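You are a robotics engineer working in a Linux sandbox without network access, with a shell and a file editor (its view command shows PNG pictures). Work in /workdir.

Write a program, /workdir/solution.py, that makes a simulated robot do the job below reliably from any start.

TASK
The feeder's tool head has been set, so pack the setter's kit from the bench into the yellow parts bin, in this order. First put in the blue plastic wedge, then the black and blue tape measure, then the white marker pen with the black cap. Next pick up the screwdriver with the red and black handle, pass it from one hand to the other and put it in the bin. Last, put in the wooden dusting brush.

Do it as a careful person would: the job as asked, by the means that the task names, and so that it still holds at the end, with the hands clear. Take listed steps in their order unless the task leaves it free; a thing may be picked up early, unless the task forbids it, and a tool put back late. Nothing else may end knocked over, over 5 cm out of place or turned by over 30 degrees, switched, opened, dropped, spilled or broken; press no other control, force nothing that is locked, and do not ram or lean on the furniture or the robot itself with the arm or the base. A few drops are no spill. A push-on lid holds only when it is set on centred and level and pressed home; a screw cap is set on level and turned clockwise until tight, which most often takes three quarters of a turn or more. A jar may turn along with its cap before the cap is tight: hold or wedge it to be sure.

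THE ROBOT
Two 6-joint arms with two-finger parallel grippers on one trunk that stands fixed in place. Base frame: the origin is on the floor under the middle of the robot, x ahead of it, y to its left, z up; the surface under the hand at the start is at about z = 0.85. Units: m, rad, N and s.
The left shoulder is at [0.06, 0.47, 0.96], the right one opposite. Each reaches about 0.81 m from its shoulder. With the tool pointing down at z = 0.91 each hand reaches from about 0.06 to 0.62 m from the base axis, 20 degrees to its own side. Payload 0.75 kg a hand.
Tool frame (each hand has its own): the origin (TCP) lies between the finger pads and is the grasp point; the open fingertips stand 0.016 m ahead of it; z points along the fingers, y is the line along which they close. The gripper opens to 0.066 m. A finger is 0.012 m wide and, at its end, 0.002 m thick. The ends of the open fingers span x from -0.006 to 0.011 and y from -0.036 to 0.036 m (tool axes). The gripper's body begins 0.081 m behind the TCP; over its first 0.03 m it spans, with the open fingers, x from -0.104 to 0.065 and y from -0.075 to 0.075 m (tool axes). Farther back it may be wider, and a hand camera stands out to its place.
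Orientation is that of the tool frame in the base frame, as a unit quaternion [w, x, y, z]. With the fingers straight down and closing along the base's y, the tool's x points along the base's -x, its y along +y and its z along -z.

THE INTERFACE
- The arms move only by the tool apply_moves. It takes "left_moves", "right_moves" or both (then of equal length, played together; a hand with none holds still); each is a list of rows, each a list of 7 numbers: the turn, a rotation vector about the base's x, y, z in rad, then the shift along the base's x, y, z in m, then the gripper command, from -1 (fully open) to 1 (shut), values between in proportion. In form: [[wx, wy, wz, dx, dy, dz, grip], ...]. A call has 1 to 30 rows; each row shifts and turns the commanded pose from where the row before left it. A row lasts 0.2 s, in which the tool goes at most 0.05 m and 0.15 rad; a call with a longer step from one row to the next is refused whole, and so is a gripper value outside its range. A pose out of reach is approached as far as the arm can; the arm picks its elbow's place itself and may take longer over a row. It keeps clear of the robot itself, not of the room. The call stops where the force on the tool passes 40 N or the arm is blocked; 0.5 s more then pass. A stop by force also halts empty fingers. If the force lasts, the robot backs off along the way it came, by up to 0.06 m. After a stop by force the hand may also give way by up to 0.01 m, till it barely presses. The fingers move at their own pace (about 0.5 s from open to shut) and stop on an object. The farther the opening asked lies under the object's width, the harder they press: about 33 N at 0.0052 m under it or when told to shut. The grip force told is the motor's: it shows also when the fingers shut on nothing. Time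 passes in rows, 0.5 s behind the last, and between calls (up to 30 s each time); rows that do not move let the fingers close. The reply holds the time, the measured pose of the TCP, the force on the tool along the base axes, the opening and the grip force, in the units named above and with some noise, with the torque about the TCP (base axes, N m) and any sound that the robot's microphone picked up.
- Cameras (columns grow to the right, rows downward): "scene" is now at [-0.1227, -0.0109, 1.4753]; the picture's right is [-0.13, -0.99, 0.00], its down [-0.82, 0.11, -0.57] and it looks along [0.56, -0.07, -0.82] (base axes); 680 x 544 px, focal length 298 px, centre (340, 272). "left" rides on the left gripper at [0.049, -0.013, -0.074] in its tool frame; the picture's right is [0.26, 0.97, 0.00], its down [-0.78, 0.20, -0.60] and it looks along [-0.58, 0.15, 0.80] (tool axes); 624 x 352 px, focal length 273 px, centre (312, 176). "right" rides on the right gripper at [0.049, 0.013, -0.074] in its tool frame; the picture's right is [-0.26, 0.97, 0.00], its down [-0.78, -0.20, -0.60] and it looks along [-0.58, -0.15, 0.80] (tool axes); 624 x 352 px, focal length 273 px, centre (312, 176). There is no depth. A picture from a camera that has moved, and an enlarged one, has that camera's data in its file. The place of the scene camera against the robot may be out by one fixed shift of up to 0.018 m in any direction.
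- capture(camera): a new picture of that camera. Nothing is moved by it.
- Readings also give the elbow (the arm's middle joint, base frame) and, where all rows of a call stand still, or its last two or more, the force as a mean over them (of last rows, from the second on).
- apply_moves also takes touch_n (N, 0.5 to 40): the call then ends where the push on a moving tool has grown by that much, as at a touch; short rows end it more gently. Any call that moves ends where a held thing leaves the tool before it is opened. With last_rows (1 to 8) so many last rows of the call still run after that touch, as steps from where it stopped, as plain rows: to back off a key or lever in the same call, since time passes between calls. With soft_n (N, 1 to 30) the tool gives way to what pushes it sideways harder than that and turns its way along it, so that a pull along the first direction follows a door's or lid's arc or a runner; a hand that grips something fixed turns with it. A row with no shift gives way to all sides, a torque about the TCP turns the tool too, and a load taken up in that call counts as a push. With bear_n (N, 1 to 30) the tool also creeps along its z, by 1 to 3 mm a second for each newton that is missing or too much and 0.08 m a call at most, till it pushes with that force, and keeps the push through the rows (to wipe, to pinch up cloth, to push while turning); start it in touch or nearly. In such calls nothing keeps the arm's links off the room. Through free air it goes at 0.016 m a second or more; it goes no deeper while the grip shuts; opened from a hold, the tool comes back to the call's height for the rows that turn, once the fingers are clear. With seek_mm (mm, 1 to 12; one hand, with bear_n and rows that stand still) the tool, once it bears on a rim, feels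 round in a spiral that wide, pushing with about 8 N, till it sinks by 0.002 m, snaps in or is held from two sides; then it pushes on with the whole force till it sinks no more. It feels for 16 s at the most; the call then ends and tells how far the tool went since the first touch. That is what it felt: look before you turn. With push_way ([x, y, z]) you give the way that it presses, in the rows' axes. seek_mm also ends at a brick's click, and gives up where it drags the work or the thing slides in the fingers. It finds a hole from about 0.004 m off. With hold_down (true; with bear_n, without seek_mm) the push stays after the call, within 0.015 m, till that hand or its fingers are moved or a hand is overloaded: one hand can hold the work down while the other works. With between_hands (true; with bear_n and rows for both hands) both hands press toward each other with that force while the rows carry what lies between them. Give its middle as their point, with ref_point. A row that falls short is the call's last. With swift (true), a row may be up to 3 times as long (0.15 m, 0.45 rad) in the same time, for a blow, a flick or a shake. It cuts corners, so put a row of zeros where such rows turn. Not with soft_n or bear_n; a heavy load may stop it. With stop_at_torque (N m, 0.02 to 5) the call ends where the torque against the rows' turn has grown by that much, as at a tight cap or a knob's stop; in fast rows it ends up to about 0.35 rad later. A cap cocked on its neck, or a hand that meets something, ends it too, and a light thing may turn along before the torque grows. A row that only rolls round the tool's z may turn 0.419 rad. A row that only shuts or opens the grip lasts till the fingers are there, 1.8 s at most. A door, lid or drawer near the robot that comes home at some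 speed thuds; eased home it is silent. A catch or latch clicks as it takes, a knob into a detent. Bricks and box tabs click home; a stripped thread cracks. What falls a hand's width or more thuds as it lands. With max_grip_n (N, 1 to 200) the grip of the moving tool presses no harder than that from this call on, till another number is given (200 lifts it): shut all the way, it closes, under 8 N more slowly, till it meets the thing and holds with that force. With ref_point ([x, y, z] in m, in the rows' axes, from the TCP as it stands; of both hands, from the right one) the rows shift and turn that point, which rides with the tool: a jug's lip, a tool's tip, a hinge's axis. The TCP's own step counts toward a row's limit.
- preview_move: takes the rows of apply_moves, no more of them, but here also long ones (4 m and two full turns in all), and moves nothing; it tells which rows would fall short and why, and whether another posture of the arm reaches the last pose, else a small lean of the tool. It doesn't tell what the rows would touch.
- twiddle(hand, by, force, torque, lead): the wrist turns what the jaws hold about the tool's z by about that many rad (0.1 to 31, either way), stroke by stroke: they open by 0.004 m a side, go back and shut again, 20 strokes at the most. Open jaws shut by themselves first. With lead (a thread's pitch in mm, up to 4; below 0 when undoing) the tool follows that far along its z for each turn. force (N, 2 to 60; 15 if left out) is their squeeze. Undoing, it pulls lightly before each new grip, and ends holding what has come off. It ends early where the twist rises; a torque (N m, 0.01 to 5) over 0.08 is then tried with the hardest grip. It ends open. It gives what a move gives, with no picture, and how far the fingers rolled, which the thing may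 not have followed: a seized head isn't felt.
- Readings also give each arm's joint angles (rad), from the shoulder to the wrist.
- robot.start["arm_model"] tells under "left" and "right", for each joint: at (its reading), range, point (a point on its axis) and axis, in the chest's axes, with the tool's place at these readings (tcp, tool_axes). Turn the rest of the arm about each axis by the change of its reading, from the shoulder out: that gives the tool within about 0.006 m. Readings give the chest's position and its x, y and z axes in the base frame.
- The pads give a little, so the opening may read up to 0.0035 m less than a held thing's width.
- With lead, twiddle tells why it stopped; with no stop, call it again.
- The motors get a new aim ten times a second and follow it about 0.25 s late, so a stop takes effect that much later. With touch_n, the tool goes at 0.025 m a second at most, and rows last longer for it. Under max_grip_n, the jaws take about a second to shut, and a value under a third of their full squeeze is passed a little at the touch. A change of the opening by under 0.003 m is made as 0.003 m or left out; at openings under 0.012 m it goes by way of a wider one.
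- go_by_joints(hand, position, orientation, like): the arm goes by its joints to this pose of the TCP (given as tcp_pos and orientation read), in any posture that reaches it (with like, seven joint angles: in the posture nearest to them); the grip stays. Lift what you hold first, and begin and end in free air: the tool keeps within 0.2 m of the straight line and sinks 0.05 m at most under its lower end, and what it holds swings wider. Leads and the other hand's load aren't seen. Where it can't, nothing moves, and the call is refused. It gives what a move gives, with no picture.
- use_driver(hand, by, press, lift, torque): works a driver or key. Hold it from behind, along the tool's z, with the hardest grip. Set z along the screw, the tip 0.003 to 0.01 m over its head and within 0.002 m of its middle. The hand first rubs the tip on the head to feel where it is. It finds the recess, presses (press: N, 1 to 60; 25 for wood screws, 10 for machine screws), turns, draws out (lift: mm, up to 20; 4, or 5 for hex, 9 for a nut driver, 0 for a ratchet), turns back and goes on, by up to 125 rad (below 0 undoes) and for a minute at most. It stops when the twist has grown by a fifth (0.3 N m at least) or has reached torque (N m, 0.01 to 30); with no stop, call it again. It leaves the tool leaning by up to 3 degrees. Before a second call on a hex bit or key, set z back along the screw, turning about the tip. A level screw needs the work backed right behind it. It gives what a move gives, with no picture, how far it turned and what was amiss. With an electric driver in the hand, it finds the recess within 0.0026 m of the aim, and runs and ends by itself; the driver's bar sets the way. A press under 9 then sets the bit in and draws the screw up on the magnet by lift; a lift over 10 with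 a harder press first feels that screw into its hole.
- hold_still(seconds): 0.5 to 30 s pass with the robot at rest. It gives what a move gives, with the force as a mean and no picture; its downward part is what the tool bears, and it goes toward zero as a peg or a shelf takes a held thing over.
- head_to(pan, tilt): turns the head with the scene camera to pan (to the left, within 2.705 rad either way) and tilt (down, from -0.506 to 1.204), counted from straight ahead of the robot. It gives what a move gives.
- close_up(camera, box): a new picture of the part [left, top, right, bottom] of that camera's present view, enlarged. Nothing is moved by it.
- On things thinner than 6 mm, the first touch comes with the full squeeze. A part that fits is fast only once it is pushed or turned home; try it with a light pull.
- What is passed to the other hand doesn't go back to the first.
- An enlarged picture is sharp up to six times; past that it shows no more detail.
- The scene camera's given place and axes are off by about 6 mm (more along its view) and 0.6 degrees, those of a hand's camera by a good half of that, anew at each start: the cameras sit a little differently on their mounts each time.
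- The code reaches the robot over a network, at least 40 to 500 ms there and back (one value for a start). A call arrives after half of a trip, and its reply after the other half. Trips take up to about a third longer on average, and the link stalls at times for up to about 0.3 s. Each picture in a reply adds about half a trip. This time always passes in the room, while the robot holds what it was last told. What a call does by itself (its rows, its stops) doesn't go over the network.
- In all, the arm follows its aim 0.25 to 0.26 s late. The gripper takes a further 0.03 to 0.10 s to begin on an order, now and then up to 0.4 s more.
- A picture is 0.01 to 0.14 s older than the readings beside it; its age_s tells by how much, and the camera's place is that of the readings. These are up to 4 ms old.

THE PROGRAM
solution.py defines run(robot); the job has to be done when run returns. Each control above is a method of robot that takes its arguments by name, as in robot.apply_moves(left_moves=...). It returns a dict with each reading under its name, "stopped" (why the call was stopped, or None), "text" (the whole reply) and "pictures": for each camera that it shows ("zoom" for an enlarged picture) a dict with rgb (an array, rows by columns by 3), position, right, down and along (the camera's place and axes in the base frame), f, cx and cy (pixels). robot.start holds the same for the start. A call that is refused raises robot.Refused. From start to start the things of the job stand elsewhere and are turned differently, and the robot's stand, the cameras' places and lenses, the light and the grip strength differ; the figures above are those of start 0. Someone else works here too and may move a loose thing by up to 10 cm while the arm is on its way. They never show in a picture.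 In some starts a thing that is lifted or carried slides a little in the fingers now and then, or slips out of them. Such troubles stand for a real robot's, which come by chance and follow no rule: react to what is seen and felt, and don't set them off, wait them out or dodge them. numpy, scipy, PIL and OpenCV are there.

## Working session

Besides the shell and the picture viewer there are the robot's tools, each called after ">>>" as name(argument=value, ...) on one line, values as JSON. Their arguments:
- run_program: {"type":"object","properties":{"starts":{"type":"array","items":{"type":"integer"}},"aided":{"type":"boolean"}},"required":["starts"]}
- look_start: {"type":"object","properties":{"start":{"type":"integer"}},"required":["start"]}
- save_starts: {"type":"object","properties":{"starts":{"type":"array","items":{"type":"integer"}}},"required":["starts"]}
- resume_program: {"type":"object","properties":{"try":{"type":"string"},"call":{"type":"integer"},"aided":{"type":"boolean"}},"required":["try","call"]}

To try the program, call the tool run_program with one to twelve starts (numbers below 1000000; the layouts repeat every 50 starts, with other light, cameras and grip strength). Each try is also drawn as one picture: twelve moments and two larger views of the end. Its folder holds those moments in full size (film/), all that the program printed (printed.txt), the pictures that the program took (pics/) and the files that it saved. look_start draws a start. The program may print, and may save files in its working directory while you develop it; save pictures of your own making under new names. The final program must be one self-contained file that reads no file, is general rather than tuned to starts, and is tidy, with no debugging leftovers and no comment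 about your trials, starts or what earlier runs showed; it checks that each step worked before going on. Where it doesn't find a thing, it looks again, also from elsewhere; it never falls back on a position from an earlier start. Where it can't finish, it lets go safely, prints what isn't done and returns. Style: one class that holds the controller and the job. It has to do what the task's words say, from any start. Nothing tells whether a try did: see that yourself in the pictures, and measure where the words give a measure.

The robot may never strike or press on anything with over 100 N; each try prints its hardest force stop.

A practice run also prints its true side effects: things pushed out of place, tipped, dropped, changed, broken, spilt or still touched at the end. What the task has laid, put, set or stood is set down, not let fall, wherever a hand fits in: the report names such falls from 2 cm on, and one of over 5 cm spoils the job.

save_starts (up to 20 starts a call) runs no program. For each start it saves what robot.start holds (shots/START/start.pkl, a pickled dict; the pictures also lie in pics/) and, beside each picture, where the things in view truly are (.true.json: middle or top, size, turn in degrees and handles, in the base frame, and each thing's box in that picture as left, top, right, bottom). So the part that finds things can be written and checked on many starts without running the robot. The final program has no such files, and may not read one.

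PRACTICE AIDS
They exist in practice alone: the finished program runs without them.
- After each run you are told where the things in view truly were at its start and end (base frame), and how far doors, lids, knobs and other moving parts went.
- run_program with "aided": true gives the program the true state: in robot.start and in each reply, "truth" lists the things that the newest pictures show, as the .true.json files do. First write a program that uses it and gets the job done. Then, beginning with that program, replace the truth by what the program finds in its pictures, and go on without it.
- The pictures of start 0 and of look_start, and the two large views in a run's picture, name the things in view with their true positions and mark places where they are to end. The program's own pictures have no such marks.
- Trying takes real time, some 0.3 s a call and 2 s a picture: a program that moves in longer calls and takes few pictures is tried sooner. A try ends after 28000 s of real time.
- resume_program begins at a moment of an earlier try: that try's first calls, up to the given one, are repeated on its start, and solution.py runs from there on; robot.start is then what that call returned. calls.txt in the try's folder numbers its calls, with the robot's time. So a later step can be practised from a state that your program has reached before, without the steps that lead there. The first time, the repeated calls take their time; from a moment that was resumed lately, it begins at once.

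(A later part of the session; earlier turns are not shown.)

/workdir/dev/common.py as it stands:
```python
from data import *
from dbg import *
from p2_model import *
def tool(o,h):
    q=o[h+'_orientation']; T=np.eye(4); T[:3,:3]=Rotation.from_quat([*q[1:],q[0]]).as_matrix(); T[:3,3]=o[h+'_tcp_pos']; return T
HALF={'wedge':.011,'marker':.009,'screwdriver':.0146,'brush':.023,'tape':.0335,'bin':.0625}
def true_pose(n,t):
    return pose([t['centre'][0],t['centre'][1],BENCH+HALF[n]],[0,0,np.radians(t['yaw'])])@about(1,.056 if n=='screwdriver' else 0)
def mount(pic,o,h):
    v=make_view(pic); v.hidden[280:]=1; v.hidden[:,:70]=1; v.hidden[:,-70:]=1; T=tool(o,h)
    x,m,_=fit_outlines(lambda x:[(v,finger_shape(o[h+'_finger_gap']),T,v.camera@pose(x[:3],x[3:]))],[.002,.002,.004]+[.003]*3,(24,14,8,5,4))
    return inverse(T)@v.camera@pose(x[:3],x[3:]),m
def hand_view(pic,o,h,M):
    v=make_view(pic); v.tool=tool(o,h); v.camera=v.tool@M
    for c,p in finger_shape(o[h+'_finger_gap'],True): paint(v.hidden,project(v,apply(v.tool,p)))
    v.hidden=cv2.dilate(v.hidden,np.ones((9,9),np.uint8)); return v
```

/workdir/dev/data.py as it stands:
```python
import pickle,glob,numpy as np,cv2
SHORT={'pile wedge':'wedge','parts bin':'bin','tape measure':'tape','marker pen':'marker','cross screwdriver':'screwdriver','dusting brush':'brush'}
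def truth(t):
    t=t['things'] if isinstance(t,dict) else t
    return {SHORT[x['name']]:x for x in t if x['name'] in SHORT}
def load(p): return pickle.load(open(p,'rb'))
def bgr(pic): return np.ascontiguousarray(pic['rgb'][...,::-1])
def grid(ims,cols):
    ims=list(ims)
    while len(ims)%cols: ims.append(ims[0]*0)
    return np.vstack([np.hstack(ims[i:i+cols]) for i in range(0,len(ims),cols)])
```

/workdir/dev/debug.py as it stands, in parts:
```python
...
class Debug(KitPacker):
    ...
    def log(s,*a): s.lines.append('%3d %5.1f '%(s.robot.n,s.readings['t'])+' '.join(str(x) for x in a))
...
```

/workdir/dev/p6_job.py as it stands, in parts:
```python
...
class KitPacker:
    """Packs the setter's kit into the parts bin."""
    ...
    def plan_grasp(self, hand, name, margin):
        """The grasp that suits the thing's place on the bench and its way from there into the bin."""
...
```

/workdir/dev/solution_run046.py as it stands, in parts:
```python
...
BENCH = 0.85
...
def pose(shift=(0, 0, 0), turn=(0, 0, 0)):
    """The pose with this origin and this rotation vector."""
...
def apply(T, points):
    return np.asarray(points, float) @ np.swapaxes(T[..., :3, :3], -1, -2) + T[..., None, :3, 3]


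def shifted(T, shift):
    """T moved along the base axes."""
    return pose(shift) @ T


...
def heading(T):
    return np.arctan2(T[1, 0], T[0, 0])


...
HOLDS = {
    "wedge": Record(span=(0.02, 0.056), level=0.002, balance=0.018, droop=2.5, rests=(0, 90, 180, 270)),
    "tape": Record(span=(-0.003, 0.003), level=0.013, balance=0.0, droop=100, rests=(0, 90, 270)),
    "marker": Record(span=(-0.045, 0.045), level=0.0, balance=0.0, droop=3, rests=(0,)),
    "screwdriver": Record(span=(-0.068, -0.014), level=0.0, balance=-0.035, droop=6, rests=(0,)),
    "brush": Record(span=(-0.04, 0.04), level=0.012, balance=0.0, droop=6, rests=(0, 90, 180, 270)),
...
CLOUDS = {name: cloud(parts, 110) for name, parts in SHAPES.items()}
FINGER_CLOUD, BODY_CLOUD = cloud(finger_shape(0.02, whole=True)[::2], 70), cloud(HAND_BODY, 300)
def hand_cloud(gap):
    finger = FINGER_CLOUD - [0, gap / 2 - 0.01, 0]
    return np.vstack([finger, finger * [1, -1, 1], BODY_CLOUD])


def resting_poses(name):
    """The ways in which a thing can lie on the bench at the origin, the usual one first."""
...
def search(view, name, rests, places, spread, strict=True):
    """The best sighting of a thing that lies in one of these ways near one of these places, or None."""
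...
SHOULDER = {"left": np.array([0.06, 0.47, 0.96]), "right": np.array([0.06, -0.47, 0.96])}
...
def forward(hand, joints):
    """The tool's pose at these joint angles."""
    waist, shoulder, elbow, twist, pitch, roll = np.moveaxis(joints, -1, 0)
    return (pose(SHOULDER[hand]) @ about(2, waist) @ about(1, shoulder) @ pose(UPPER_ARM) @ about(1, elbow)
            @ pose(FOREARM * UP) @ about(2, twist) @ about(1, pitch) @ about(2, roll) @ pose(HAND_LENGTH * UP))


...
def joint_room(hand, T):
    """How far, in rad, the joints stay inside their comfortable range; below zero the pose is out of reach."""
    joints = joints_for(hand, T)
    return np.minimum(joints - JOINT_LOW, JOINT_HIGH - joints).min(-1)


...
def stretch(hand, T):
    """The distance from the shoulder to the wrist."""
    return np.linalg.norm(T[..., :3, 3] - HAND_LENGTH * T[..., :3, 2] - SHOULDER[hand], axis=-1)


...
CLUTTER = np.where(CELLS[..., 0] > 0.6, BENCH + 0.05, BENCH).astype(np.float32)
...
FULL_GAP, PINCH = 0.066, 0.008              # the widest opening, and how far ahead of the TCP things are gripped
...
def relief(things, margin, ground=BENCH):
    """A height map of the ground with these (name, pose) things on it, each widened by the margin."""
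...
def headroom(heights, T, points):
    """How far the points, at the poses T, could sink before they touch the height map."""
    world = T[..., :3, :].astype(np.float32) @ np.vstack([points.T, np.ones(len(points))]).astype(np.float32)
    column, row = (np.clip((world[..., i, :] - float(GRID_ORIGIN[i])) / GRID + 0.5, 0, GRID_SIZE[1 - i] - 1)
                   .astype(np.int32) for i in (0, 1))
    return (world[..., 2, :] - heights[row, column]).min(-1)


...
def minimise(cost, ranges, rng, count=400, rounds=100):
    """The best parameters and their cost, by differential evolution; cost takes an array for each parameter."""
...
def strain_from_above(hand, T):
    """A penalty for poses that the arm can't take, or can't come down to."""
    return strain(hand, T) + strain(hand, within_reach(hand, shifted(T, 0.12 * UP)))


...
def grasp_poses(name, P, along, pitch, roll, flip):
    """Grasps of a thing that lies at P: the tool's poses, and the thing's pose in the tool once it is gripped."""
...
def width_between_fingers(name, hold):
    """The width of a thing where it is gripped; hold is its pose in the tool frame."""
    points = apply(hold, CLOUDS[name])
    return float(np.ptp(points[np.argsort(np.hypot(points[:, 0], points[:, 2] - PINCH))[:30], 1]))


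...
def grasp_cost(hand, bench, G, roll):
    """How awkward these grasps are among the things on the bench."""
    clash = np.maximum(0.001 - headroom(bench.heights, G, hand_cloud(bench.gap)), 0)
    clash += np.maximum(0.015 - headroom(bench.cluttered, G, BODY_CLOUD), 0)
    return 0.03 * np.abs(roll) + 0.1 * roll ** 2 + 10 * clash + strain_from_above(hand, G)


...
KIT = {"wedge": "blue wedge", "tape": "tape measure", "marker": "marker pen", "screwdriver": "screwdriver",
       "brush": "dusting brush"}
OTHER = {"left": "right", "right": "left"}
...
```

```bash
cd /workdir; n=$(grep -n "PICK screwdriver" runs/047_start46/log.txt | head -1 | cut -d: -f1); tail -n +$n runs/047_start46/log.txt | grep -v "fuse\|stage" | cut -c1-200 | head -120; echo ------; n=$(grep -n "PICK brush" runs/047_start47/log.txt | head -1 | cut -d: -f1); tail -n +$n runs/047_start47/log.txt | cut -c1-200 | head -70
```

```text
187 302.9 PICK screwdriver edge 0.302
187 302.9 PLAN hold left screwdriver c17 fall 15 at -56
187 302.9 PLAN grasp right screwdriver c21 True at -15
190 314.8 view 44 scene
191 314.8 view 45 right
193 316.7 view 46 right
194 318.6 grip right 57 -> 57.0 0.0
202 326.4 ease right [-1 -1 -5] [-0.4  0.4  0. ] F [-19.6, -17.8, -1.3]
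208 333.3 SURVEY
209 334.3 reset right lag -32 moved [ 1  0 -3] 
211 338.3 view 47 scene
212 338.3 view 48 scene
212 338.3 PICK screwdriver edge 0.302
212 338.3 PLAN hold left screwdriver c17 fall 15 at -54
212 338.3 PLAN grasp right screwdriver c21 True at -15
215 347.9 view 49 scene
216 347.9 view 50 right
218 349.9 view 51 right
219 351.7 grip right 57 -> 57.0 0.0
228 360.2 ease right [ 1  0 -1] [ 0.2 -0.1 -0.1] F [-18.4, -16.8, 0.7]
230 363.0 grip right 0 -> 26.2 32.8
232 364.4 view 52 right
232 364.4 hold screwdriver q [0.82] moved [2 0 1] [-0.   0.3 -0. ] gap 26.2 ERR [ 6 -2  0] yaw -1 slope -5/4
233 366.1 PLAN hold left screwdriver c17 fall 15 at -55
233 366.1 PLAN pass [ 0.386 -0.135  1.024] giver at -17 taker at -55
234 369.8 reset right lag -37 moved [ 0 -1 -5] 
235 369.8    stop: stopped in row 18 (right hand): the held thing left the tool; the commanded pose is now th
235 369.8    text: heard: thud
236 375.6 reset right lag 0 moved [ 0  0 -2] 
236 375.6 TRAVEL right False [-3 -2  3]
237 377.3 SURVEY screwdriver
239 380.6 view 53 scene
239 380.6   discover screwdriver True
240 380.6 view 54 scene
240 380.6 PICK screwdriver edge 0.302
240 380.6 PLAN hold left screwdriver c17 fall 15 at -54
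240 380.6 PLAN grasp right screwdriver c20 True at -15
244 393.8 view 55 scene
245 393.8 view 56 right
245 393.8   discover screwdriver False
247 396.9 view 57 right
247 396.9   discover screwdriver True
247 396.9 PICK screwdriver edge 0.302
247 396.9 PLAN hold left screwdriver c18 fall 15 at -56
247 396.9 PLAN grasp right screwdriver c21 True at -15
250 404.2 view 58 scene
251 404.2 view 59 right
251 404.2   discover screwdriver False
253 406.9 view 60 right
253 406.9   discover screwdriver False
254 409.3 grip right 57 -> 57.0 0.1
261 415.7 ease right [-1  0  0] [-0.1  0.2  0. ] F [0.9, 2.8, 6.3]
263 418.5 grip right 0 -> 25.0 33.3
265 419.8 view 61 right
265 419.8 hold screwdriver q [0.45, 0.46] moved [0 0 0] [0. 0. 0.] gap 25.0 ERR [-5 -5 -7] yaw -1 slope -3/7
266 421.6 PLAN hold left screwdriver c17 fall 15 at -52
266 421.6 PLAN pass [ 0.386 -0.155  1.004] giver at -14 taker at -52
269 436.9 view 62 scene
270 436.9 view 63 right
270 436.9 hold screwdriver q [0.42, 0.46] moved [0 0 0] [0. 0. 0.] gap 25.0 ERR [-5 -2 -1] yaw 3 slope -2/67
271 438.7 reset left lag -3 moved [0 0 0] 
274 445.0 view 64 left
282 453.0 ease left [0 0 0] [ 0.2  0.1 -0. ] F [-12.3, 25.1, -5.2]
284 456.3 grip left 0 -> 33.0 33.0
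284 456.3 offer q0.76 [-4  3 -3] [ 3.1 -2.1 -4.2]
288 464.6 view 65 left
288 464.6 hold screwdriver q [0.79] moved [-2  0  1] [ 0.2 -2.   1.5] gap 32.6 ERR [-7 -4 -4] yaw -4 slope -6/65
288 464.6 PLAN place left c14 fall 13 [-17 -12] [118.   13.    0.8] z 903 tilt 10.9
290 472.1 view 66 left
290 472.1 hold screwdriver q [0.84] moved [0 0 0] [-0.   0.8 -0. ] gap 32.6 ERR [ 7 -3 -1] yaw -3 slope -16/117
291 472.1 view 67 scene
291 472.1 PLAN place left c13 fall 13 [-17 -12] [116.5  12.9   0.4] z 903 tilt 10.0
306 486.9 ease left [0 0 1] [0.1 0.  0.1] F [-12.8, 17.0, 3.2]
307 486.9 view 68 left
307 486.9 hold screwdriver q [0.74, 0.77] moved [1 0 0] [ 0.  -4.4  0.3] gap 32.3 ERR [ 7 -6 -3] yaw -3 slope -12/107
308 486.9 view 69 scene
308 486.9 RELEASE screwdriver lowest 10 middle 16 balance 23
309 489.2 grip left 0 -> 32.6 4.5
310 490.9 grip left 43 -> 42.6 0.1
316 498.3 view 70 left
319 508.6 view 71 left
321 515.8 view 72 scene
321 515.8 INSPECT screwdriver True wed[ 0 -4  1] tap[-4 -3 -1] mar[-4 -6 -5] scr[-2 -7 -1] | fell 1 tilt 119
321 515.8 PICK brush edge 0.302
321 515.8 PLAN grasp left brush c38 True at -8
324 528.5 view 73 scene
325 528.5 view 74 left
327 530.5 view 75 left
328 532.1 grip left 64 -> 65.6 0.1
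334 537.5 ease left [ 0  0 -2] [-0.2  0.   0. ] F [4.4, -1.4, 5.7]
337 541.4 grip left 0 -> 34.9 33.0
339 542.7 view 76 left
339 542.7 hold brush q [0.95] moved [1 0 1] [ 0.1  0.9 -0. ] gap 34.9 ERR [0 6 0] yaw 1 slope 4/4
339 542.7 PLAN place left c32 fall 32 [10 -7] [-48.9  23.8   9.2] z 927 tilt 9.0
342 552.8 view 77 left
342 552.8 hold brush q [0.97] moved [-1  0 -2] [-0.   0.6 -0.1] gap 34.9 ERR [ 5 -2  1] yaw 0 slope -28/35
343 552.8 view 78 scene
343 552.8 PLAN place left c32 fall 31 [ 9 -7] [-47.4  23.3   9. ] z 925 tilt 8.9
357 567.1 ease left [-1 -1  1] [-0.7 -0.2  0.1] F [4.2, -7.4, 10.0]
358 567.1 view 79 left
358 567.1 hold brush q [0.97] moved [0 0 0] [-0.2  1.8  0.3] gap 34.9 ERR [ 5 -2  1] yaw -0 slope -27/28
359 567.1 view 80 scene
359 567.1 RELEASE brush lowest 0 middle 32 balance 32
360 569.2 grip left 0 -> 35.8 3.8
361 570.5 grip left 45 -> 44.8 0.1
367 577.5 view 81 left
370 587.8 view 82 left
372 594.8 view 83 scene
372 594.8 INSPECT brush True wed[ 0 -4  1] tap[-3 -4  1] mar[-3 -7 -4] scr[-2 -8  0] bru[-2 -4 -7] | fell 9 tilt 11
372 594.8 errors [ 0.   0.2 -0.3 -1.5  0.4  2.8 -1.4 -0.  -0.1  2.6  3.  -3.5] [ 5 24  7] mount {'left': np.float64(0.9548872180451128), 'right': np.float64(1.0)} cpu 74.679485937
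------
279 448.4 PICK brush edge 0.302
279 448.4 PLAN grasp left brush c652 False at -21
279 448.4 PLAN grasp left brush c399 False at -25
279 448.4 PICK brush edge 0.302
279 448.4 FIND brush
279 448.4 SURVEY brush
280 448.4 view 62 scene
280 448.4   fuse bin q0.99 sh0.85  err [-2 -4] -0.3
280 448.4   fuse brush q1.00 sh0.85  err [17  3] -2.3
280 448.4   discover brush True
281 448.4 view 63 scene
281 448.4   fuse bin q0.98 sh1.00  err [-2 -4] -0.3
281 448.4 PLAN grasp left brush c720 False at -36
281 448.4 PLAN grasp left brush c421 False at 4
281 448.4 errors [-1.7  0.2  0.2  2.8 -2.  -0.4  0.5  0.1  0.1 -2.   0.6 -1.4] [ 11  41 -12] mount {'left': np.float64(0.9926470588235294), 'right': np.float64(0.9923664122137404)} cpu 68.525343374
```

```bash
cd /workdir; sed -n '/^194 /,/^212 /p' runs/047_start46/log.txt | cut -c1-200; cat dev/dbg.py | head -30; ls dev; ls shots | wc -l; ls shots | tr '\n' ' '
```

```text
194 318.6 grip right 57 -> 57.0 0.0
196 320.6       stage z 931 [ 0  0 -2] [-0.2  0.5 -0. ] F [26.8, 23.1, 2.5] lag -32 d 585
197 321.5       stage z 916 [ 0  0 -2] [-0.2  0.2 -0.1] F [26.6, 22.6, 1.7] lag -33 d 581
198 322.5       stage z 902 [ 0 -1  0] [-0.1 -0.  -0.2] F [13.3, 11.3, -1.6] lag -31 d 578
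199 323.7       stage z 888 [-1  0 -5] [-0.3  0.8 -0.2] F [2.9, 2.6, 6.1] lag -5 d 575
200 324.6       stage z 883 [ 0 -1 -3] [-0.4  0.3 -0.4] F [20.4, 17.2, -2.6] lag -33 d 574
201 325.6       stage z 878 [-1  0 -2] [0.  0.3 0.1] F [24.6, 22.2, -0.6] lag -32 d 573
202 326.4       stage z 873 [-1 -1 -5] [-0.4  0.4  0. ] F [-19.6, -17.8, -1.3] lag -7 d 572
202 326.4 ease right [-1 -1 -5] [-0.4  0.4  0. ] F [-19.6, -17.8, -1.3]
208 333.3 SURVEY
209 334.3 reset right lag -32 moved [ 1  0 -3] 
211 338.3 view 47 scene
211 338.3   fuse bin q0.95 sh1.00  err [-4 -1] -0.1
211 338.3   fuse brush q0.95 sh1.00  err [-1 -3] 0.1
212 338.3 view 48 scene
from p3_vision import *
def draw(view,parts,T,camera=None,im=None,col=(255,0,255),reach=4):
    camera=view.camera if camera is None else camera
    if im is None:
        im=np.ascontiguousarray(view.rgb[...,::-1]).astype(np.uint8); im[view.hidden>0]=im[view.hidden>0]//2+np.array([0,50,0],np.uint8)
    for c,pts,px,nr in outline(view,parts,T):
        for u in px: cv2.circle(im,tuple(np.round(u*4).astype(int)),4,col,-1,cv2.LINE_AA,2)
    return im
def classes(view):
    C={'blue':(255,0,0),'yellow':(0,255,255),'wood':(0,110,200),'red':(0,0,255),'dark':(0,0,0)}
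    im=np.full(view.rgb.shape,200.)
    for k,c in C.items():
        m=view.colours[k][...,None]; im=im*(1-m)+m*np.array(c)
    return im.astype(np.uint8)
a7.py
build.sh
carve.py
common.py
data.py
dbg.py
debug.py
e1.py
e2.py
e3.py
e4.py
e5.py
e6.py
e7.py
e8.py
e9.py
ed.py
ev.sh
fitfinger.py
fitshape.py
fittape.py
fittape2.py
insp.py
lg.sh
lib0.py
mk.sh
mock.py
mont.py
old_p6.py
old_vision.py
ov.py
p1_geom.py
p2_model.py
p3_vision.py
p4_arm.py
p5_plan.py
p5b_bin.py
p6_job.py
reports.py
shapes.json
shapes_p.py
solution_run046.py
sv.py
t_bin.py
t_bin2.py
t_clear.py
t_col.py
t_disc.py
t_edge.py
t_edge2.py
t_fall.py
t_flat.py
t_fp.py
t_gap.py
t_hold.py
t_lag.py
t_near.py
t_near2.py
t_opt.py
t_plan.py
t_q.py
t_rim.py
t_rim2.py
t_sd.py
t_search.py
t_show.py
t_tape.py
t_txt.py
t_wb.py
t_white.py
vi.sh
x1.py
x2.py
x3.py
x4.py
20
0 1 10 11 12 13 14 15 16 17 18 19 2 3 4 5 6 7 8 9 
```

```bash
cd /workdir/dev; python3 - <<'E'
import pickle,numpy as np
from dbg import *
C=pickle.load(open('/workdir/runs/047_start46/calls.pkl','rb'))
np.set_printoptions(precision=3,suppress=True,linewidth=200)
from scipy.spatial.transform import Rotation
for i in range(192,212):
    k,kw,o,cmd=C[i]
    if 'right_tcp_pos' not in o: continue
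    T=forward('right',cmd['right'])
    rows=kw.get('right_moves')
    print(i+1,k,len(rows) if rows else '', np.round(np.sum(rows,0)[3:6]*1000) if rows else '',np.round(np.array(o['right_tcp_pos'])*1000),np.round(T[:3,3]*1000),o['right_force'],o['right_finger_gap'],o['stopped'],o['right_joint angles'])
print(C[203][2]['text'])
E
```

```text
Traceback (most recent call last):
  File "<stdin>", line 9, in <module>
NameError: name 'forward' is not defined
```

```bash
cd /workdir/dev; python3 - <<'E'
import pickle,numpy as np
from p6_job import *
C=pickle.load(open('/workdir/runs/047_start46/calls.pkl','rb'))
np.set_printoptions(precision=3,suppress=True,linewidth=200)
for i in range(192,212):
    k,kw,o,cmd=C[i]
    if 'right_tcp_pos' not in o: continue
    T=forward('right',cmd['right'])
    rows=kw.get('right_moves')
    print(i+1,k[:5],len(rows) if rows else '', np.round(np.sum(rows,0)[3:6]*1000) if rows else '',np.round(np.array(o['right_tcp_pos'])*1000),np.round(T[:3,3]*1000),o['right_force'],o['right_finger_gap'],o['stopped'],o['right_joint angles'])
print(C[203][2]['text'])
E
cat reports.py | head -40; cat t_plan.py | head -60; cat mock.py | head -40
```

```text
194 apply 3 [0. 0. 0.] [ 526. -105.  949.] [ 527. -105.  960.] [-16.1, -14.3, -4.1] 0.057 None [0.733, 0.721, 0.0, 0.873, -0.208, 1.307, 1.079]
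195 apply 1 [16. -3. -3.] [ 541. -107.  947.] [ 543. -108.  957.] [-23.6, -19.9, -6.4] 0.057 None [0.712, 0.834, 0.0, 0.665, -0.202, 1.443, 1.045]
196 apply 1 [-1.  1.  6.] [ 540. -107.  931.] [ 541. -107.  963.] [26.8, 23.1, 2.5] 0.057 None [0.712, 0.841, 0.0, 0.705, -0.199, 1.407, 1.051]
197 apply 1 [  1.   0. -14.] [ 541. -108.  916.] [ 542. -107.  949.] [26.6, 22.6, 1.7] 0.057 None [0.712, 0.84, 0.0, 0.759, -0.206, 1.353, 1.063]
198 apply 1 [  0.   1. -14.] [ 540. -108.  904.] [ 542. -106.  934.] [13.3, 11.3, -1.6] 0.057 None [0.712, 0.833, 0.0, 0.812, -0.209, 1.304, 1.073]
199 apply 2 [ -2.  -1. -44.] [ 540. -108.  885.] [ 540. -108.  890.] [2.9, 2.6, 6.1] 0.057 None [0.71, 0.855, 0.0, 0.829, -0.204, 1.278, 1.077]
200 apply 1 [ 2.  2. 25.] [ 540. -108.  882.] [ 543. -106.  915.] [20.4, 17.2, -2.6] 0.057 None [0.712, 0.855, 0.0, 0.84, -0.209, 1.265, 1.08]
201 apply 1 [-0.  0. -5.] [ 539. -108.  878.] [ 543. -106.  910.] [24.6, 22.2, -0.6] 0.057 None [0.712, 0.852, 0.0, 0.862, -0.206, 1.241, 1.08]
202 apply 1 [ -2.  -3. -33.] [ 540. -109.  870.] [ 541. -108.  878.] [-19.6, -17.8, -1.3] 0.057 None [0.712, 0.864, 0.0, 0.864, -0.211, 1.236, 1.08]
203 apply 2 [ 4.  6. 39.] [ 542. -105.  882.] [ 545. -103.  916.] [-1.7, -2.2, -7.7] 0.057 None [0.712, 0.862, 0.0, 0.829, -0.206, 1.257, 1.079]
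204 apply 1 [ -2.  -5. -11.] [ 540. -109.  872.] [ 543. -108.  906.] [24.3, 21.4, -0.6] 0.057 None [0.712, 0.855, 0.0, 0.874, -0.213, 1.225, 1.084]
205 apply 1 [2. 3. 9.] [ 541. -106.  885.] [ 545. -105.  915.] [10.5, 10.2, -2.0] 0.057 None [0.712, 0.848, 0.0, 0.843, -0.204, 1.25, 1.077]
206 apply 1 [-0.  2.  7.] [ 542. -106.  889.] [ 545. -103.  921.] [-3.7, -3.1, -8.8] 0.057 None [0.71, 0.848, 0.0, 0.834, -0.202, 1.26, 1.077]
207 apply 1 [ 1.  0. 17.] [ 543. -104.  902.] [ 546. -103.  938.] [4.1, 3.6, -6.0] 0.057 None [0.71, 0.831, 0.0, 0.824, -0.202, 1.265, 1.077]
208 apply 5 [ -6.  -4. 140.] [ 542. -104. 1046.] [ 540. -107. 1078.] [9.3, 7.3, -1.4] 0.057 None [0.714, 0.586, 0.0, 0.843, -0.211, 1.232, 1.051]
209 go_by   [ 543. -104. 1043.] [ 540. -107. 1078.] [0.5, -0.6, 3.7] 0.057 None [0.714, 0.592, 0.0, 0.845, -0.209, 1.23, 1.047]
210 apply 16 [-289. -369.  117.] [ 257. -475. 1160.] [ 254. -473. 1163.] [9.8, 2.1, 7.3] 0.057 None [0.016, -0.503, 0.0, 1.707, -0.042, 1.89, 0.054]
t: 328.6
left_tcp_pos: [0.2494, 0.4757, 1.1588]
left_orientation: [0.002, -0.041, 0.999, 0.01]
left_force: [3.7, -0.6, 1.7]
left_torque: [0.05, -0.07, -0.05]
left_finger_gap: 0.0653
left_finger_force: 0.1
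left_joint angles: [-0.007, -0.501, 0.0, 1.709, -0.023, 1.93, 0.066]
left_elbow: [-0.0317, 0.4689, 1.252]
right_tcp_pos: [0.5398, -0.1086, 0.8724]
right_orientation: [0.139, 0.158, 0.978, 0.008]
right_force: [24.3, 21.4, -0.6]
right_torque: [-0.17, 0.34, -0.09]
right_finger_gap: 0.057
right_finger_force: 0.0
right_joint angles: [0.712, 0.855, 0.0, 0.874, -0.213, 1.225, 1.084]
right_elbow: [0.261, -0.2971, 1.112]
right joints allow a turn about the tool's z of: [1.92, -4.014]
chest position: [0.0, -0.0, 0.96]
chest axes: [[1.0, 0.0, 0.0], [0.0, 1.0, 0.0], [0.0, 0.0, 1.0]]
head pan, tilt: [0.002, 0.852]
REP.update({'038_start164':dict(marker=3,screwdriver=5),'044_start164':dict(wedge=2,marker=3),'044_start174':dict(wedge=2),'044_start177':dict(wedge=2),'044_start182':dict(wedge=3),'044_start170':dict(marker=3,screwdriver=3),'044_start159':dict(wedge=3)})
from common import *
from p5_plan import *
import p5_plan,time,sys,json,glob
def layout(s):
    T={}
    for f in glob.glob(f'/workdir/shots/{s}/**/*.true.json',recursive=True): T.update(truth(json.load(open(f))))
    return {n:true_pose(n,t) for n,t in T.items()}
if __name__=='__main__':
    for s in range(20):
        W=layout(s); B=W['bin']; o=[]
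        for h in('left','right'):
            v=B[:2,3]-SHOULDER[h][:2]; o.append('%s r%d in-bin dir %4d'%(h[0],np.linalg.norm(v)*1e3,(np.degrees(np.arctan2(v[1],v[0])-heading(B))+180)%360-180))
        print(s,B[:2,3],*o,{n[:3]:tuple(np.round(P[:2,3],2).tolist()) for n,P in W.items() if n in('screwdriver','wedge')})
"""mock.py layout [slip=name:nth] [move=name:dx:dy:call] : kinematic stand-in for the robot"""
import sys,os,pickle,json,glob
sys.path.insert(0,'/workdir'); sys.dont_write_bytecode=True
import solution as S
from solution import *
from common import truth,true_pose
LONG={v:k for k,v in S.SHORT.items()}
COL=dict(yellow=(220,185,60),blue=(50,100,190),case=(35,35,40),dark=(30,30,30),white=(235,235,235),red=(180,50,50),steel=(130,130,130),wood=(195,150,105))
DRAW=dict(SHAPES); DRAW['tape']=SHAPES['tape'][:1]+[('blue',SHAPES['tape'][1][1]+[0,y,0]*np.array(1)*0) for y in(0,)]+[('blue',SHAPES['tape'][2][1])]
def layout(s):
    T={}
    for f in glob.glob(f'/workdir/shots/{s}/**/*.true.json',recursive=True): T.update(truth(json.load(open(f))))
    return {n:true_pose(n,t) for n,t in T.items()}
class Mock:
    class Refused(Exception): pass
    def __init__(s,n,opts):
        st=pickle.load(open(f'/workdir/shots/{n}/start.pkl','rb')); s.W=layout(n); s.opts=opts
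        for k,v in dict(tape=(.4,-.25),marker=(.35,.3),screwdriver=(.38,-.38),brush=(.52,.3),wedge=(.42,.2)).items():
            if k not in s.W: s.W[k]=pose([*v,0])@resting_poses(k)[0]
        if 'bin' in opts: x,y,a=map(float,opts['bin'].split(':')); s.W['bin']=pose([x,y,0],[0,0,np.radians(a)])@resting_poses('bin')[0]
        s.cmd={}; s.T={}; s.g={}; s.mount={}; s.hold={}; s.t=0; s.n=0; s.carry={}; s.inbin=[]; s.notes=[]
        for h in OTHER:
            w,x,y,z=st[h+'_orientation']; s.T[h]=s.cmd[h]=pose(st[h+'_tcp_pos'],Rotation.from_quat([x,y,z,w]).as_rotvec()); s.g[h]=.066
            s.mount[h]=inverse(s.T[h])@camera_pose(st['pictures'][h]); s.hold[h]=None
        a=.85; s.scene=camera_pose(dict(position=[-.11,0,1.48],right=[0,-1,0],down=[-np.sin(a),0,-np.cos(a)],along=[np.cos(a),0,-np.sin(a)]))
        s.start=s.read(); s.start['pictures']={h:s.pic(h) for h in OTHER}
    def read(s,stopped=None):
        r=dict(t=s.t,stopped=stopped,text='',pictures={})
        for h in OTHER:
            x,y,z,w=Rotation.from_matrix(s.T[h][:3,:3]).as_quat()
            r.update({h+'_tcp_pos':s.T[h][:3,3].tolist(),h+'_orientation':[w,x,y,z],h+'_force':[0,0,0],h+'_finger_gap':s.g[h],h+'_finger_force':0,h+'_joint angles':[0]*7})
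        return r
    def truth(s): return [dict(name=LONG[n],centre=P[:3,3].round(3).tolist(),yaw=np.degrees(heading(P))) for n,P in s.W.items()]
    def pic(s,c,box=None):
        if c=='scene':
            C,f,w,h,cx,cy=s.scene,298.,680,544,340.,272.
            if box: k=680/(box[2]-box[0]); f*=k; cx=(cx-box[0])*k; cy=(cy-box[1])*k
        else: C,f,w,h,cx,cy=s.T[c]@s.mount[c],273.,624,352,312.,176.
        v=Record(camera=C,f=f,centre=np.array([cx,cy])-.5); im=np.full((h,w,3),70,np.uint8); I=np.eye(4)
        def dr(T,p,col):
```

```bash
cd /workdir/dev; cat > t_grasp.py <<'E'
"""offline planner harness"""
from p6_job import *
import sys
np.set_printoptions(precision=3,suppress=True,linewidth=200)
def P(name,x,y,a,rest=0): return pose([x,y,0],[0,0,np.radians(a)])@resting_poses(name)[rest]
def packer(poses,packed={}):
    k=KitPacker.__new__(KitPacker); k.rng=np.random.default_rng(0); k.poses=poses; k.packed=dict(packed); k.felt=[]; k.reserved=[]; k.taker=None
    return k
def explain(k,name,plan,margin):
    G=k.poses[name]@plan.on_thing; Pn=k.poses[name]; h=plan.hand
    pts=hand_cloud(plan.gap)
    o=relief([(a,T) for a,T in k.poses.items() if a!=name],margin); own=relief([(name,Pn)],margin/2)
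    print(h,'cost %.3f'%plan.cost,plan.possible,'gap %.3f'%plan.gap,'others %.4f own %.4f bench %.4f clutter %.4f'%(headroom(o,G,pts),headroom(own,G,pts),apply(G,pts)[:,2].min()-BENCH,headroom(CLUTTER,G,BODY_CLOUD)),'stretch %.3f room %.2f above %.3f'%(stretch(h,G),joint_room(h,G),strain_from_above(h,G)),'tilt %.0f'%np.degrees(np.arccos(-G[2,2])),'ytilt %.0f'%np.degrees(np.arcsin(G[2,1])))
if __name__=='__main__':
    import pickle
    V=pickle.load(open('/workdir/runs/047_start47/log.pkl','rb')); r=V[-3]
    print({n:(T[:3,3],np.degrees(heading(T))) for n,T in r['poses'].items()})
    for poses in (r['poses'],dict(bin=r['poses']['bin'],brush=P('brush',.657,.12,-127))):
        k=packer(poses,r['packed'])
        for m in (.008,.004):
            explain(k,'brush',k.plan_grasp('left','brush',m),m)
E
python3 t_grasp.py; grep -h "truly, at the start" -r ../runs/*/ 2>/dev/null | head -2; ls ../runs | wc -l
```

```text
{'bin': (array([ 0.437, -0.017,  0.912]), np.float64(-85.33674247848265)), 'brush': (array([0.661, 0.119, 0.873]), np.float64(51.39565345384336))}
left cost 0.653 False gap 0.064 others 0.0126 own 0.0126 bench 0.0126 clutter 0.0521 stretch 0.611 room -0.35 above 0.582 tilt 27 ytilt -26
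left cost 0.398 False gap 0.050 others 0.0129 own -0.0284 bench 0.0129 clutter 0.0238 stretch 0.589 room 0.12 above 0.004 tilt 36 ytilt 34
left cost 0.629 False gap 0.064 others 0.0128 own 0.0128 bench 0.0128 clutter 0.0519 stretch 0.609 room -0.35 above 0.557 tilt 27 ytilt -26
left cost 0.395 False gap 0.050 others 0.0133 own -0.0272 bench 0.0133 clutter 0.0334 stretch 0.589 room 0.12 above 0.004 tilt 34 ytilt 33
171
```

```bash
cd /workdir/dev; cat > layouts.py <<'E'
import pickle,glob,json,re,numpy as np
from common import truth
L={}
for f in sorted(glob.glob('/workdir/runs/*/log.pkl')):
    s=int(re.search(r'start(\d+)',f).group(1))%50
    if s in L and len(L[s])==6: continue
    try: V=pickle.load(open(f,'rb'))
    except Exception as e: continue
    if not isinstance(V,list) or not V or not isinstance(V[0],dict): continue
    T={}
    for r in V[:4]:
        for n,t in r.get('truth',{}).items(): T.setdefault(n,(t['centre'][0],t['centre'][1],t['yaw']))
    if len(T)>=len(L.get(s,{})): L[s]=T
new={38:[(.411,.265,85),(.436,.001,-116),(.29,-.296,-149),(.305,.196,42),(.415,-.383,-102),(.522,.302,-79)],
39:[(.474,.222,-78),(.482,-.042,-156),(.431,-.271,-141),(.321,.199,-151),(.382,-.353,-9),(.592,.231,-79)],
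40:[(.432,.153,-149),(.356,-.055,-80),(.312,-.227,-91),(.378,.282,-62),(.482,-.315,-85),(.595,.126,37)],
41:[(.518,.257,140),(.406,-.073,111),(.359,-.366,-163),(.376,.127,152),(.545,-.42,87),(.648,.206,86)],
42:[(.377,.402,115),(.314,.027,-41),(.292,-.342,122),(.264,.403,-92),(.375,-.218,31),(.478,.218,-13)],
43:[(.414,.16,-149),(.293,-.037,168),(.245,-.333,162),(.276,.305,108),(.437,-.237,82),(.484,.261,-166)],
44:[(.339,.333,17),(.38,.05,-90),(.364,-.128,-29),(.379,.214,-93),(.448,-.203,81),(.512,.378,-105)],
45:[(.391,.164,-18),(.34,-.035,58),(.262,-.232,-99),(.338,.331,-1),(.438,-.31,74),(.49,.308,40)],
48:[(.57,.142,166),(.448,-.08,32),(.412,-.301,175),(.496,.297,55),(.523,-.342,-84),(.616,.29,-109)],
49:[(.479,.267,-81),(.347,-.116,20),(.356,-.302,99),(.372,.351,-58),(.462,-.364,-60),(.547,.115,-54)]}
for s,v in new.items(): L[s]=dict(zip(['wedge','bin','tape','marker','screwdriver','brush'],v))
json.dump(L,open('layouts.json','w'))
for s in sorted(L):
    print(s,*['%s(%.2f %.2f %d)'%(n[:3],*L[s][n]) for n in ('bin','brush','screwdriver') if n in L[s]],'span %.3f'%np.hypot(L[s]['brush'][0]-.06,L[s]['brush'][1]-.47) if 'brush' in L[s] else '',len(L[s]))
E
python3 layouts.py
```

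```text
Traceback (most recent call last):
  File "/workdir/dev/layouts.py", line 12, in <module>
    for n,t in r.get('truth',{}).items(): T.setdefault(n,(t['centre'][0],t['centre'][1],t['yaw']))
               ^^^^^^^^^^^^^^^^^^^^^^^
AttributeError: 'list' object has no attribute 'items'
```

```bash
cd /workdir/dev; sed -i "s/    T={}$/    if not isinstance(V[0].get('truth'),dict): continue\n    T={}/" layouts.py; python3 layouts.py
```

```text
Traceback (most recent call last):
  File "/workdir/dev/layouts.py", line 5, in <module>
    s=int(re.search(r'start(\d+)',f).group(1))%50
          ^^^^^^^^^^^^^^^^^^^^^^^^^^^^^^^^
AttributeError: 'NoneType' object has no attribute 'group'
```

```bash
cd /workdir/dev; sed -i "s#runs/\*/log.pkl#runs/*_start*/log.pkl#" layouts.py; python3 layouts.py
```

```text
0 bin(0.40 -0.07 25) bru(0.54 0.21 -85) scr(0.37 -0.38 179) span 0.543 6
1 bin(0.37 -0.04 -114) bru(0.51 0.32 161) scr(0.38 -0.37 23) span 0.476 6
2 bin(0.48 0.05 -90) bru(0.58 0.41 7) scr(0.47 -0.18 -175) span 0.523 6
3 bin(0.56 -0.01 -107) bru(0.63 0.21 79) scr(0.50 -0.43 83) span 0.630 6
4 bin(0.42 -0.00 88) bru(0.56 0.18 -178) scr(0.37 -0.40 36) span 0.578 6
5 bin(0.53 0.03 68) bru(0.59 0.22 133) scr(0.46 -0.14 179) span 0.587 6
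6 bin(0.46 0.01 -177) bru(0.57 0.23 -69) scr(0.41 -0.38 -176) span 0.561 6
7 bin(0.47 0.07 -94) bru(0.59 0.23 88) scr(0.48 -0.42 69) span 0.578 6
8 bin(0.41 -0.07 9) bru(0.58 0.18 109) scr(0.49 -0.36 97) span 0.593 6
9 bin(0.51 -0.07 102) bru(0.55 0.34 -32) scr(0.51 -0.31 -93) span 0.509 6
10 bin(0.31 -0.03 -153) bru(0.54 0.29 79) scr(0.45 -0.36 92) span 0.511 6
11 bin(0.43 -0.09 -7) bru(0.68 0.28 -59) scr(0.58 -0.32 100) span 0.645 6
12 bin(0.42 0.08 88) bru(0.58 0.40 77) scr(0.43 -0.24 -143) span 0.522 6
13 bin(0.50 -0.08 -23) bru(0.55 0.18 -83) scr(0.41 -0.34 -125) span 0.569 6
14 bin(0.47 -0.08 -27) bru(0.53 0.21 -91) scr(0.42 -0.44 -114) span 0.534 6
15 bin(0.46 0.04 14) bru(0.54 0.30 -97) scr(0.42 -0.27 63) span 0.504 6
16 bin(0.37 0.06 179) bru(0.59 0.21 -72) scr(0.38 -0.41 -158) span 0.588 6
17 bin(0.53 -0.01 12) bru(0.61 0.23 104) scr(0.44 -0.44 133) span 0.603 6
18 bin(0.51 -0.13 -142) bru(0.55 0.18 122) scr(0.45 -0.43 97) span 0.570 6
19 bin(0.49 0.08 100) bru(0.53 0.39 -171) scr(0.49 -0.21 -98) span 0.474 6
20 bin(0.53 -0.03 122) bru(0.69 0.40 -179) scr(0.55 -0.30 -90) span 0.634 6
21 bin(0.43 0.04 -171) bru(0.61 0.18 9) scr(0.56 -0.18 173) span 0.622 6
22 bin(0.38 0.03 7) bru(0.60 0.29 -78) scr(0.56 -0.34 97) span 0.569 6
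23 bin(0.53 0.07 -88) bru(0.62 0.36 69) scr(0.55 -0.25 -90) span 0.570 6
24 bin(0.56 -0.05 -6) bru(0.63 0.32 -97) scr(0.52 -0.32 -66) span 0.594 6
25 bin(0.49 -0.05 177) bru(0.54 0.30 80) scr(0.44 -0.31 -93) span 0.512 6
26 bin(0.35 0.07 30) bru(0.61 0.16 101) scr(0.49 -0.36 92) span 0.629 6
27 bin(0.53 -0.09 -68) bru(0.58 0.29 79) scr(0.51 -0.33 85) span 0.550 6
28 bin(0.40 0.08 -88) bru(0.68 0.24 -11) scr(0.49 -0.19 99) span 0.657 6
29 bin(0.40 0.08 48) bru(0.55 0.38 11) scr(0.47 -0.28 85) span 0.501 6
30 bin(0.46 0.09 -155) bru(0.72 0.45 9) scr(0.50 -0.30 59) span 0.658 6
31 bin(0.53 -0.01 -66) bru(0.55 0.32 35) scr(0.51 -0.24 -85) span 0.512 6
32 bin(0.60 -0.04 19) bru(0.65 0.22 98) scr(0.55 -0.30 -90) span 0.639 6
33 bin(0.34 0.02 -37) bru(0.54 0.29 -89) scr(0.39 -0.42 -116) span 0.515 6
34 bin(0.39 0.13 83) bru(0.52 0.39 79) scr(0.44 -0.21 90) span 0.471 6
35 bin(0.43 -0.06 -65) bru(0.56 0.25 97) scr(0.49 -0.33 -105) span 0.548 6
36 bin(0.44 -0.04 111) bru(0.52 0.31 -71) scr(0.45 -0.39 82) span 0.484 6
37 bin(0.59 0.09 87) bru(0.62 0.27 -108) scr(0.51 -0.15 95) span 0.597 6
38 bin(0.44 0.00 -116) bru(0.52 0.30 -79) scr(0.41 -0.38 -102) span 0.492 6
39 bin(0.48 -0.04 -156) bru(0.59 0.23 -79) scr(0.38 -0.35 -9) span 0.583 6
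40 bin(0.36 -0.06 -80) bru(0.59 0.13 37) scr(0.48 -0.32 -85) span 0.636 6
41 bin(0.41 -0.07 111) bru(0.65 0.21 86) scr(0.55 -0.42 87) span 0.645 6
42 bin(0.31 0.03 -41) bru(0.48 0.22 -13) scr(0.38 -0.22 31) span 0.488 6
43 bin(0.29 -0.04 168) bru(0.48 0.26 -166) scr(0.44 -0.24 82) span 0.473 6
44 bin(0.38 0.05 -90) bru(0.51 0.38 -105) scr(0.45 -0.20 81) span 0.461 6
45 bin(0.34 -0.04 58) bru(0.49 0.31 40) scr(0.44 -0.31 74) span 0.460 6
46 bin(0.40 0.04 -93) bru(0.71 0.26 -1) scr(0.53 -0.11 164) span 0.680 6
47 bin(0.44 -0.01 -85) bru(0.66 0.12 -127) scr(0.46 -0.38 -35) span 0.692 6
48 bin(0.45 -0.08 32) bru(0.62 0.29 -109) scr(0.52 -0.34 -84) span 0.584 6
49 bin(0.35 -0.12 20) bru(0.55 0.12 -54) scr(0.46 -0.36 -60) span 0.603 6
```

```bash
cd /workdir/dev; cat > t_moves.py <<'E'
import pickle,glob,re,numpy as np
seen=set(); runs=set()
for f in sorted(glob.glob('/workdir/runs/*_start*/log.pkl')):
    s=int(re.search(r'start(\d+)',f).group(1))
    V=pickle.load(open(f,'rb'))
    if not isinstance(V,list) or not V or not isinstance(V[0],dict) or not isinstance(V[0].get('truth'),dict) or 'held' not in V[0]: continue
    runs.add(s)
    last={}; done=set()
    for i,r in enumerate(V):
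        for h,x in r['held'].items(): done.add(x[0])
        for n,t in r['truth'].items():
            c=np.array(t['centre'])
            if n in last and n not in done and np.linalg.norm(c[:2]-last[n][0][:2])>.025 and abs(c[2]-last[n][0][2])<.004 and (s,n) not in seen:
                seen.add((s,n)); print(s,n,'view',i,last[n][0][:2],np.round(c-last[n][0],3)[:2],'%.3f'%np.linalg.norm(c-last[n][0]),round(t['yaw']-last[n][1]))
            last[n]=(c,t['yaw'])
print(len(runs),sorted(runs))
E
python3 t_moves.py
```

```text
1 bin view 42 [ 0.373 -0.031] [-0.008 -0.026] 0.027 3
10 wedge view 6 [0.529 0.116] [ 0.321 -0.436] 0.541 -255
0 bin view 6 [ 0.402 -0.069] [ 0.049 -0.054] 0.073 0
13 bin view 90 [ 0.496 -0.078] [-0.011 -0.023] 0.025 3
6 wedge view 8 [0.384 0.344] [0.025 0.06 ] 0.065 -3
11 screwdriver view 45 [ 0.583 -0.318] [-0.019  0.042] 0.046 1
12 wedge view 8 [0.417 0.222] [0.04  0.054] 0.067 -2
18 marker view 33 [0.401 0.201] [-0.055  0.002] 0.055 -6
0 wedge view 6 [0.396 0.224] [ 0.399 -0.549] 0.679 -99
1 wedge view 6 [0.502 0.203] [ 0.348 -0.423] 0.548 -230
13 wedge view 16 [0.368 0.326] [ 0.427 -0.651] 0.779 -235
18 wedge view 20 [0.447 0.345] [ 0.398 -0.67 ] 0.779 79
9 wedge view 21 [0.512 0.211] [ 0.333 -0.486] 0.589 5
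55 wedge view 30 [0.559 0.401] [ 0.286 -0.626] 0.688 -203
59 wedge view 16 [0.512 0.211] [ 0.333 -0.486] 0.589 5
24 wedge view 8 [0.477 0.384] [-0.02   0.068] 0.071 1
26 brush view 63 [0.607 0.16 ] [-0.006  0.027] 0.028 -15
22 wedge view 9 [0.551 0.147] [ 0.344 -0.422] 0.544 55
53 wedge view 9 [0.461 0.193] [ 0.434 -0.468] 0.638 -106
58 wedge view 9 [0.455 0.242] [ 0.39  -0.567] 0.688 -3
61 wedge view 11 [0.528 0.279] [ 0.417 -0.554] 0.693 -254
66 wedge view 9 [0.507 0.225] [ 0.338 -0.55 ] 0.646 -173
29 marker view 33 [0.435 0.44 ] [-0.013  0.049] 0.051 0
35 brush view 65 [0.562 0.249] [0.033 0.039] 0.051 -1
36 bin view 6 [ 0.438 -0.036] [-0.096  0.018] 0.098 0
37 brush view 68 [0.623 0.271] [0.013 0.058] 0.059 0
159 marker view 41 [0.378 0.325] [ 0.04  -0.044] 0.059 0
162 wedge view 9 [0.438 0.227] [0.068 0.016] 0.070 0
166 bin view 6 [0.374 0.059] [-0.043  0.089] 0.099 1
169 brush view 69 [0.527 0.386] [-0.046 -0.039] 0.060 0
182 bin view 110 [ 0.601 -0.04 ] [-0.043 -0.021] 0.048 14
173 wedge view 10 [0.522 0.34 ] [-0.028 -0.05 ] 0.057 1
176 marker view 36 [0.313 0.24 ] [0.069 0.015] 0.071 1
47 screwdriver view 44 [ 0.464 -0.384] [-0.018 -0.053] 0.056 -2
77 [0, 1, 2, 3, 4, 5, 6, 7, 8, 9, 10, 11, 12, 13, 14, 15, 16, 17, 18, 19, 20, 21, 22, 23, 24, 25, 26, 27, 28, 29, 30, 31, 32, 33, 34, 35, 36, 37, 46, 47, 53, 55, 58, 59, 61, 66, 73, 77, 81, 82, 84, 158, 159, 160, 161, 162, 163, 164, 165, 166, 167, 168, 169, 170, 171, 172, 173, 174, 175, 176, 177, 178, 179, 180, 181, 182, 183]
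```

```bash
cd /workdir/dev; nproc; free -g | head -2; cat > t_mc.py <<'E'
"""how often has a thing no grasp, after someone moved it or the bin"""
import os; os.environ['OMP_NUM_THREADS']=os.environ['OPENBLAS_NUM_THREADS']='1'
from t_grasp import *
import json,p6_job,multiprocessing as mp,pickle
cv2.setNumThreads(1)
L=json.load(open('layouts.json'))
def quick(k,name,hand,margin,slack,roll):
    Pn=k.poses[name]; span=HOLDS[name].span
    width=width_between_fingers(name,grasp_poses(name,Pn,np.mean(span)[None],*np.zeros((3,1)))[1][0])
    others=relief([(o,T) for o,T in k.poses.items() if o!=name],margin)
    bench=Record(gap=min(width+slack,FULL_GAP),heights=np.maximum(others,relief([(name,Pn)],margin/2))); bench.cluttered=np.maximum(bench.heights,CLUTTER)
    def cost(along,pitch,roll,flip): return grasp_cost(hand,bench,grasp_poses(name,Pn,along,pitch,roll,flip)[0],0)+0.01*np.abs(roll)
    b,c=minimise(cost,[span,(-.8,.8),(-roll,roll),(-1,1)],k.rng,100,25)
    return c<.06,b
def case(a):
    s,name,moved,seed=a; rng=np.random.default_rng(seed)
    order=list(KIT); W={n:P(n,*v) for n,v in L[s].items() if n=='bin' or order.index(n)>=order.index(name)}
    if moved:
        for _ in range(30):
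            r=rng.uniform(.045,.1 if moved=='bin' else .08); t=rng.uniform(0,2*np.pi); T=shifted(W[moved],[r*np.cos(t),r*np.sin(t),0])
            H=relief([(n,Q) for n,Q in W.items() if n!=moved],.015); pts=apply(T,CLOUDS[moved]); pts[:,2]=BENCH+.001
            if headroom(H,np.eye(4),pts)>0: W[moved]=T; break
    k=packer(W); hands=sorted(OTHER,key=lambda h:np.linalg.norm(W[name][:3,3]-SHOULDER[h]))
    for i,st in enumerate([(.008,.028,.45),(.004,.014,.7),(.004,.04,.8)]):
        for h in hands:
            sp=np.linalg.norm(W[name][:3,3]-SHOULDER[h])
            if sp<.78:
                ok,b=quick(k,name,h,*st)
                if ok: return a,i,b,sp,W
    return a,3,None,np.linalg.norm(W[name][:3,3]-SHOULDER[hands[0]]),W
if __name__=='__main__':
    A=[(s,n,m,1000*int(s)+17*j+i) for s in L for i,n in enumerate(KIT) for j,m in enumerate([None]+[n]*6+['bin']*3)]
    R=mp.Pool(os.cpu_count()).map(case,A,10); pickle.dump(R,open('../tmp/mc.pkl','wb'))
    for n in KIT:
        for m in (None,n,'bin'):
            print(n,m,np.bincount([r[1] for r in R if r[0][1]==n and r[0][2]==m],minlength=4))
    for r in R:
        if r[1]>=2: print(r[0][:3],r[1],r[2],'span %.3f'%r[3],r[4][r[0][1]][:2,3])
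E
time timeout 560 python3 t_mc.py
```

```text
2
               total        used        free      shared  buff/cache   available
Mem:               3           0           0           0           3           3
wedge None [50  0  0  0]
wedge wedge [295   5   0   0]
wedge bin [149   1   0   0]
tape None [50  0  0  0]
tape tape [300   0   0   0]
tape bin [150   0   0   0]
marker None [50  0  0  0]
marker marker [300   0   0   0]
marker bin [150   0   0   0]
screwdriver None [50  0  0  0]
screwdriver screwdriver [300   0   0   0]
screwdriver bin [150   0   0   0]
brush None [49  0  1  0]
brush brush [293   2   3   2]
brush bin [147   0   3   0]
('3', 'brush', 'brush') 2 [ 0.023 -0.009 -0.67  -0.68 ] span 0.706 [0.7   0.185]
('46', 'brush', 'brush') 3 None span 0.759 [0.78  0.248]
('47', 'brush', None) 2 [0.03  0.075 0.64  0.529] span 0.697 [0.657 0.12 ]
('47', 'brush', 'brush') 2 [-0.026  0.048  0.668  0.619] span 0.698 [0.626 0.071]
('47', 'brush', 'brush') 2 [-0.024  0.005  0.684  0.45 ] span 0.701 [0.628 0.068]
('47', 'brush', 'bin') 2 [0.04  0.092 0.637 0.729] span 0.697 [0.657 0.12 ]
('47', 'brush', 'bin') 2 [-0.03   0.194  0.667  0.622] span 0.697 [0.657 0.12 ]
('47', 'brush', 'bin') 2 [0.04  0.079 0.637 0.658] span 0.697 [0.657 0.12 ]
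('41', 'brush', 'brush') 3 None span 0.728 [0.717 0.17 ]
real	3m29.736s
user	6m26.468s
sys	0m25.882s
```

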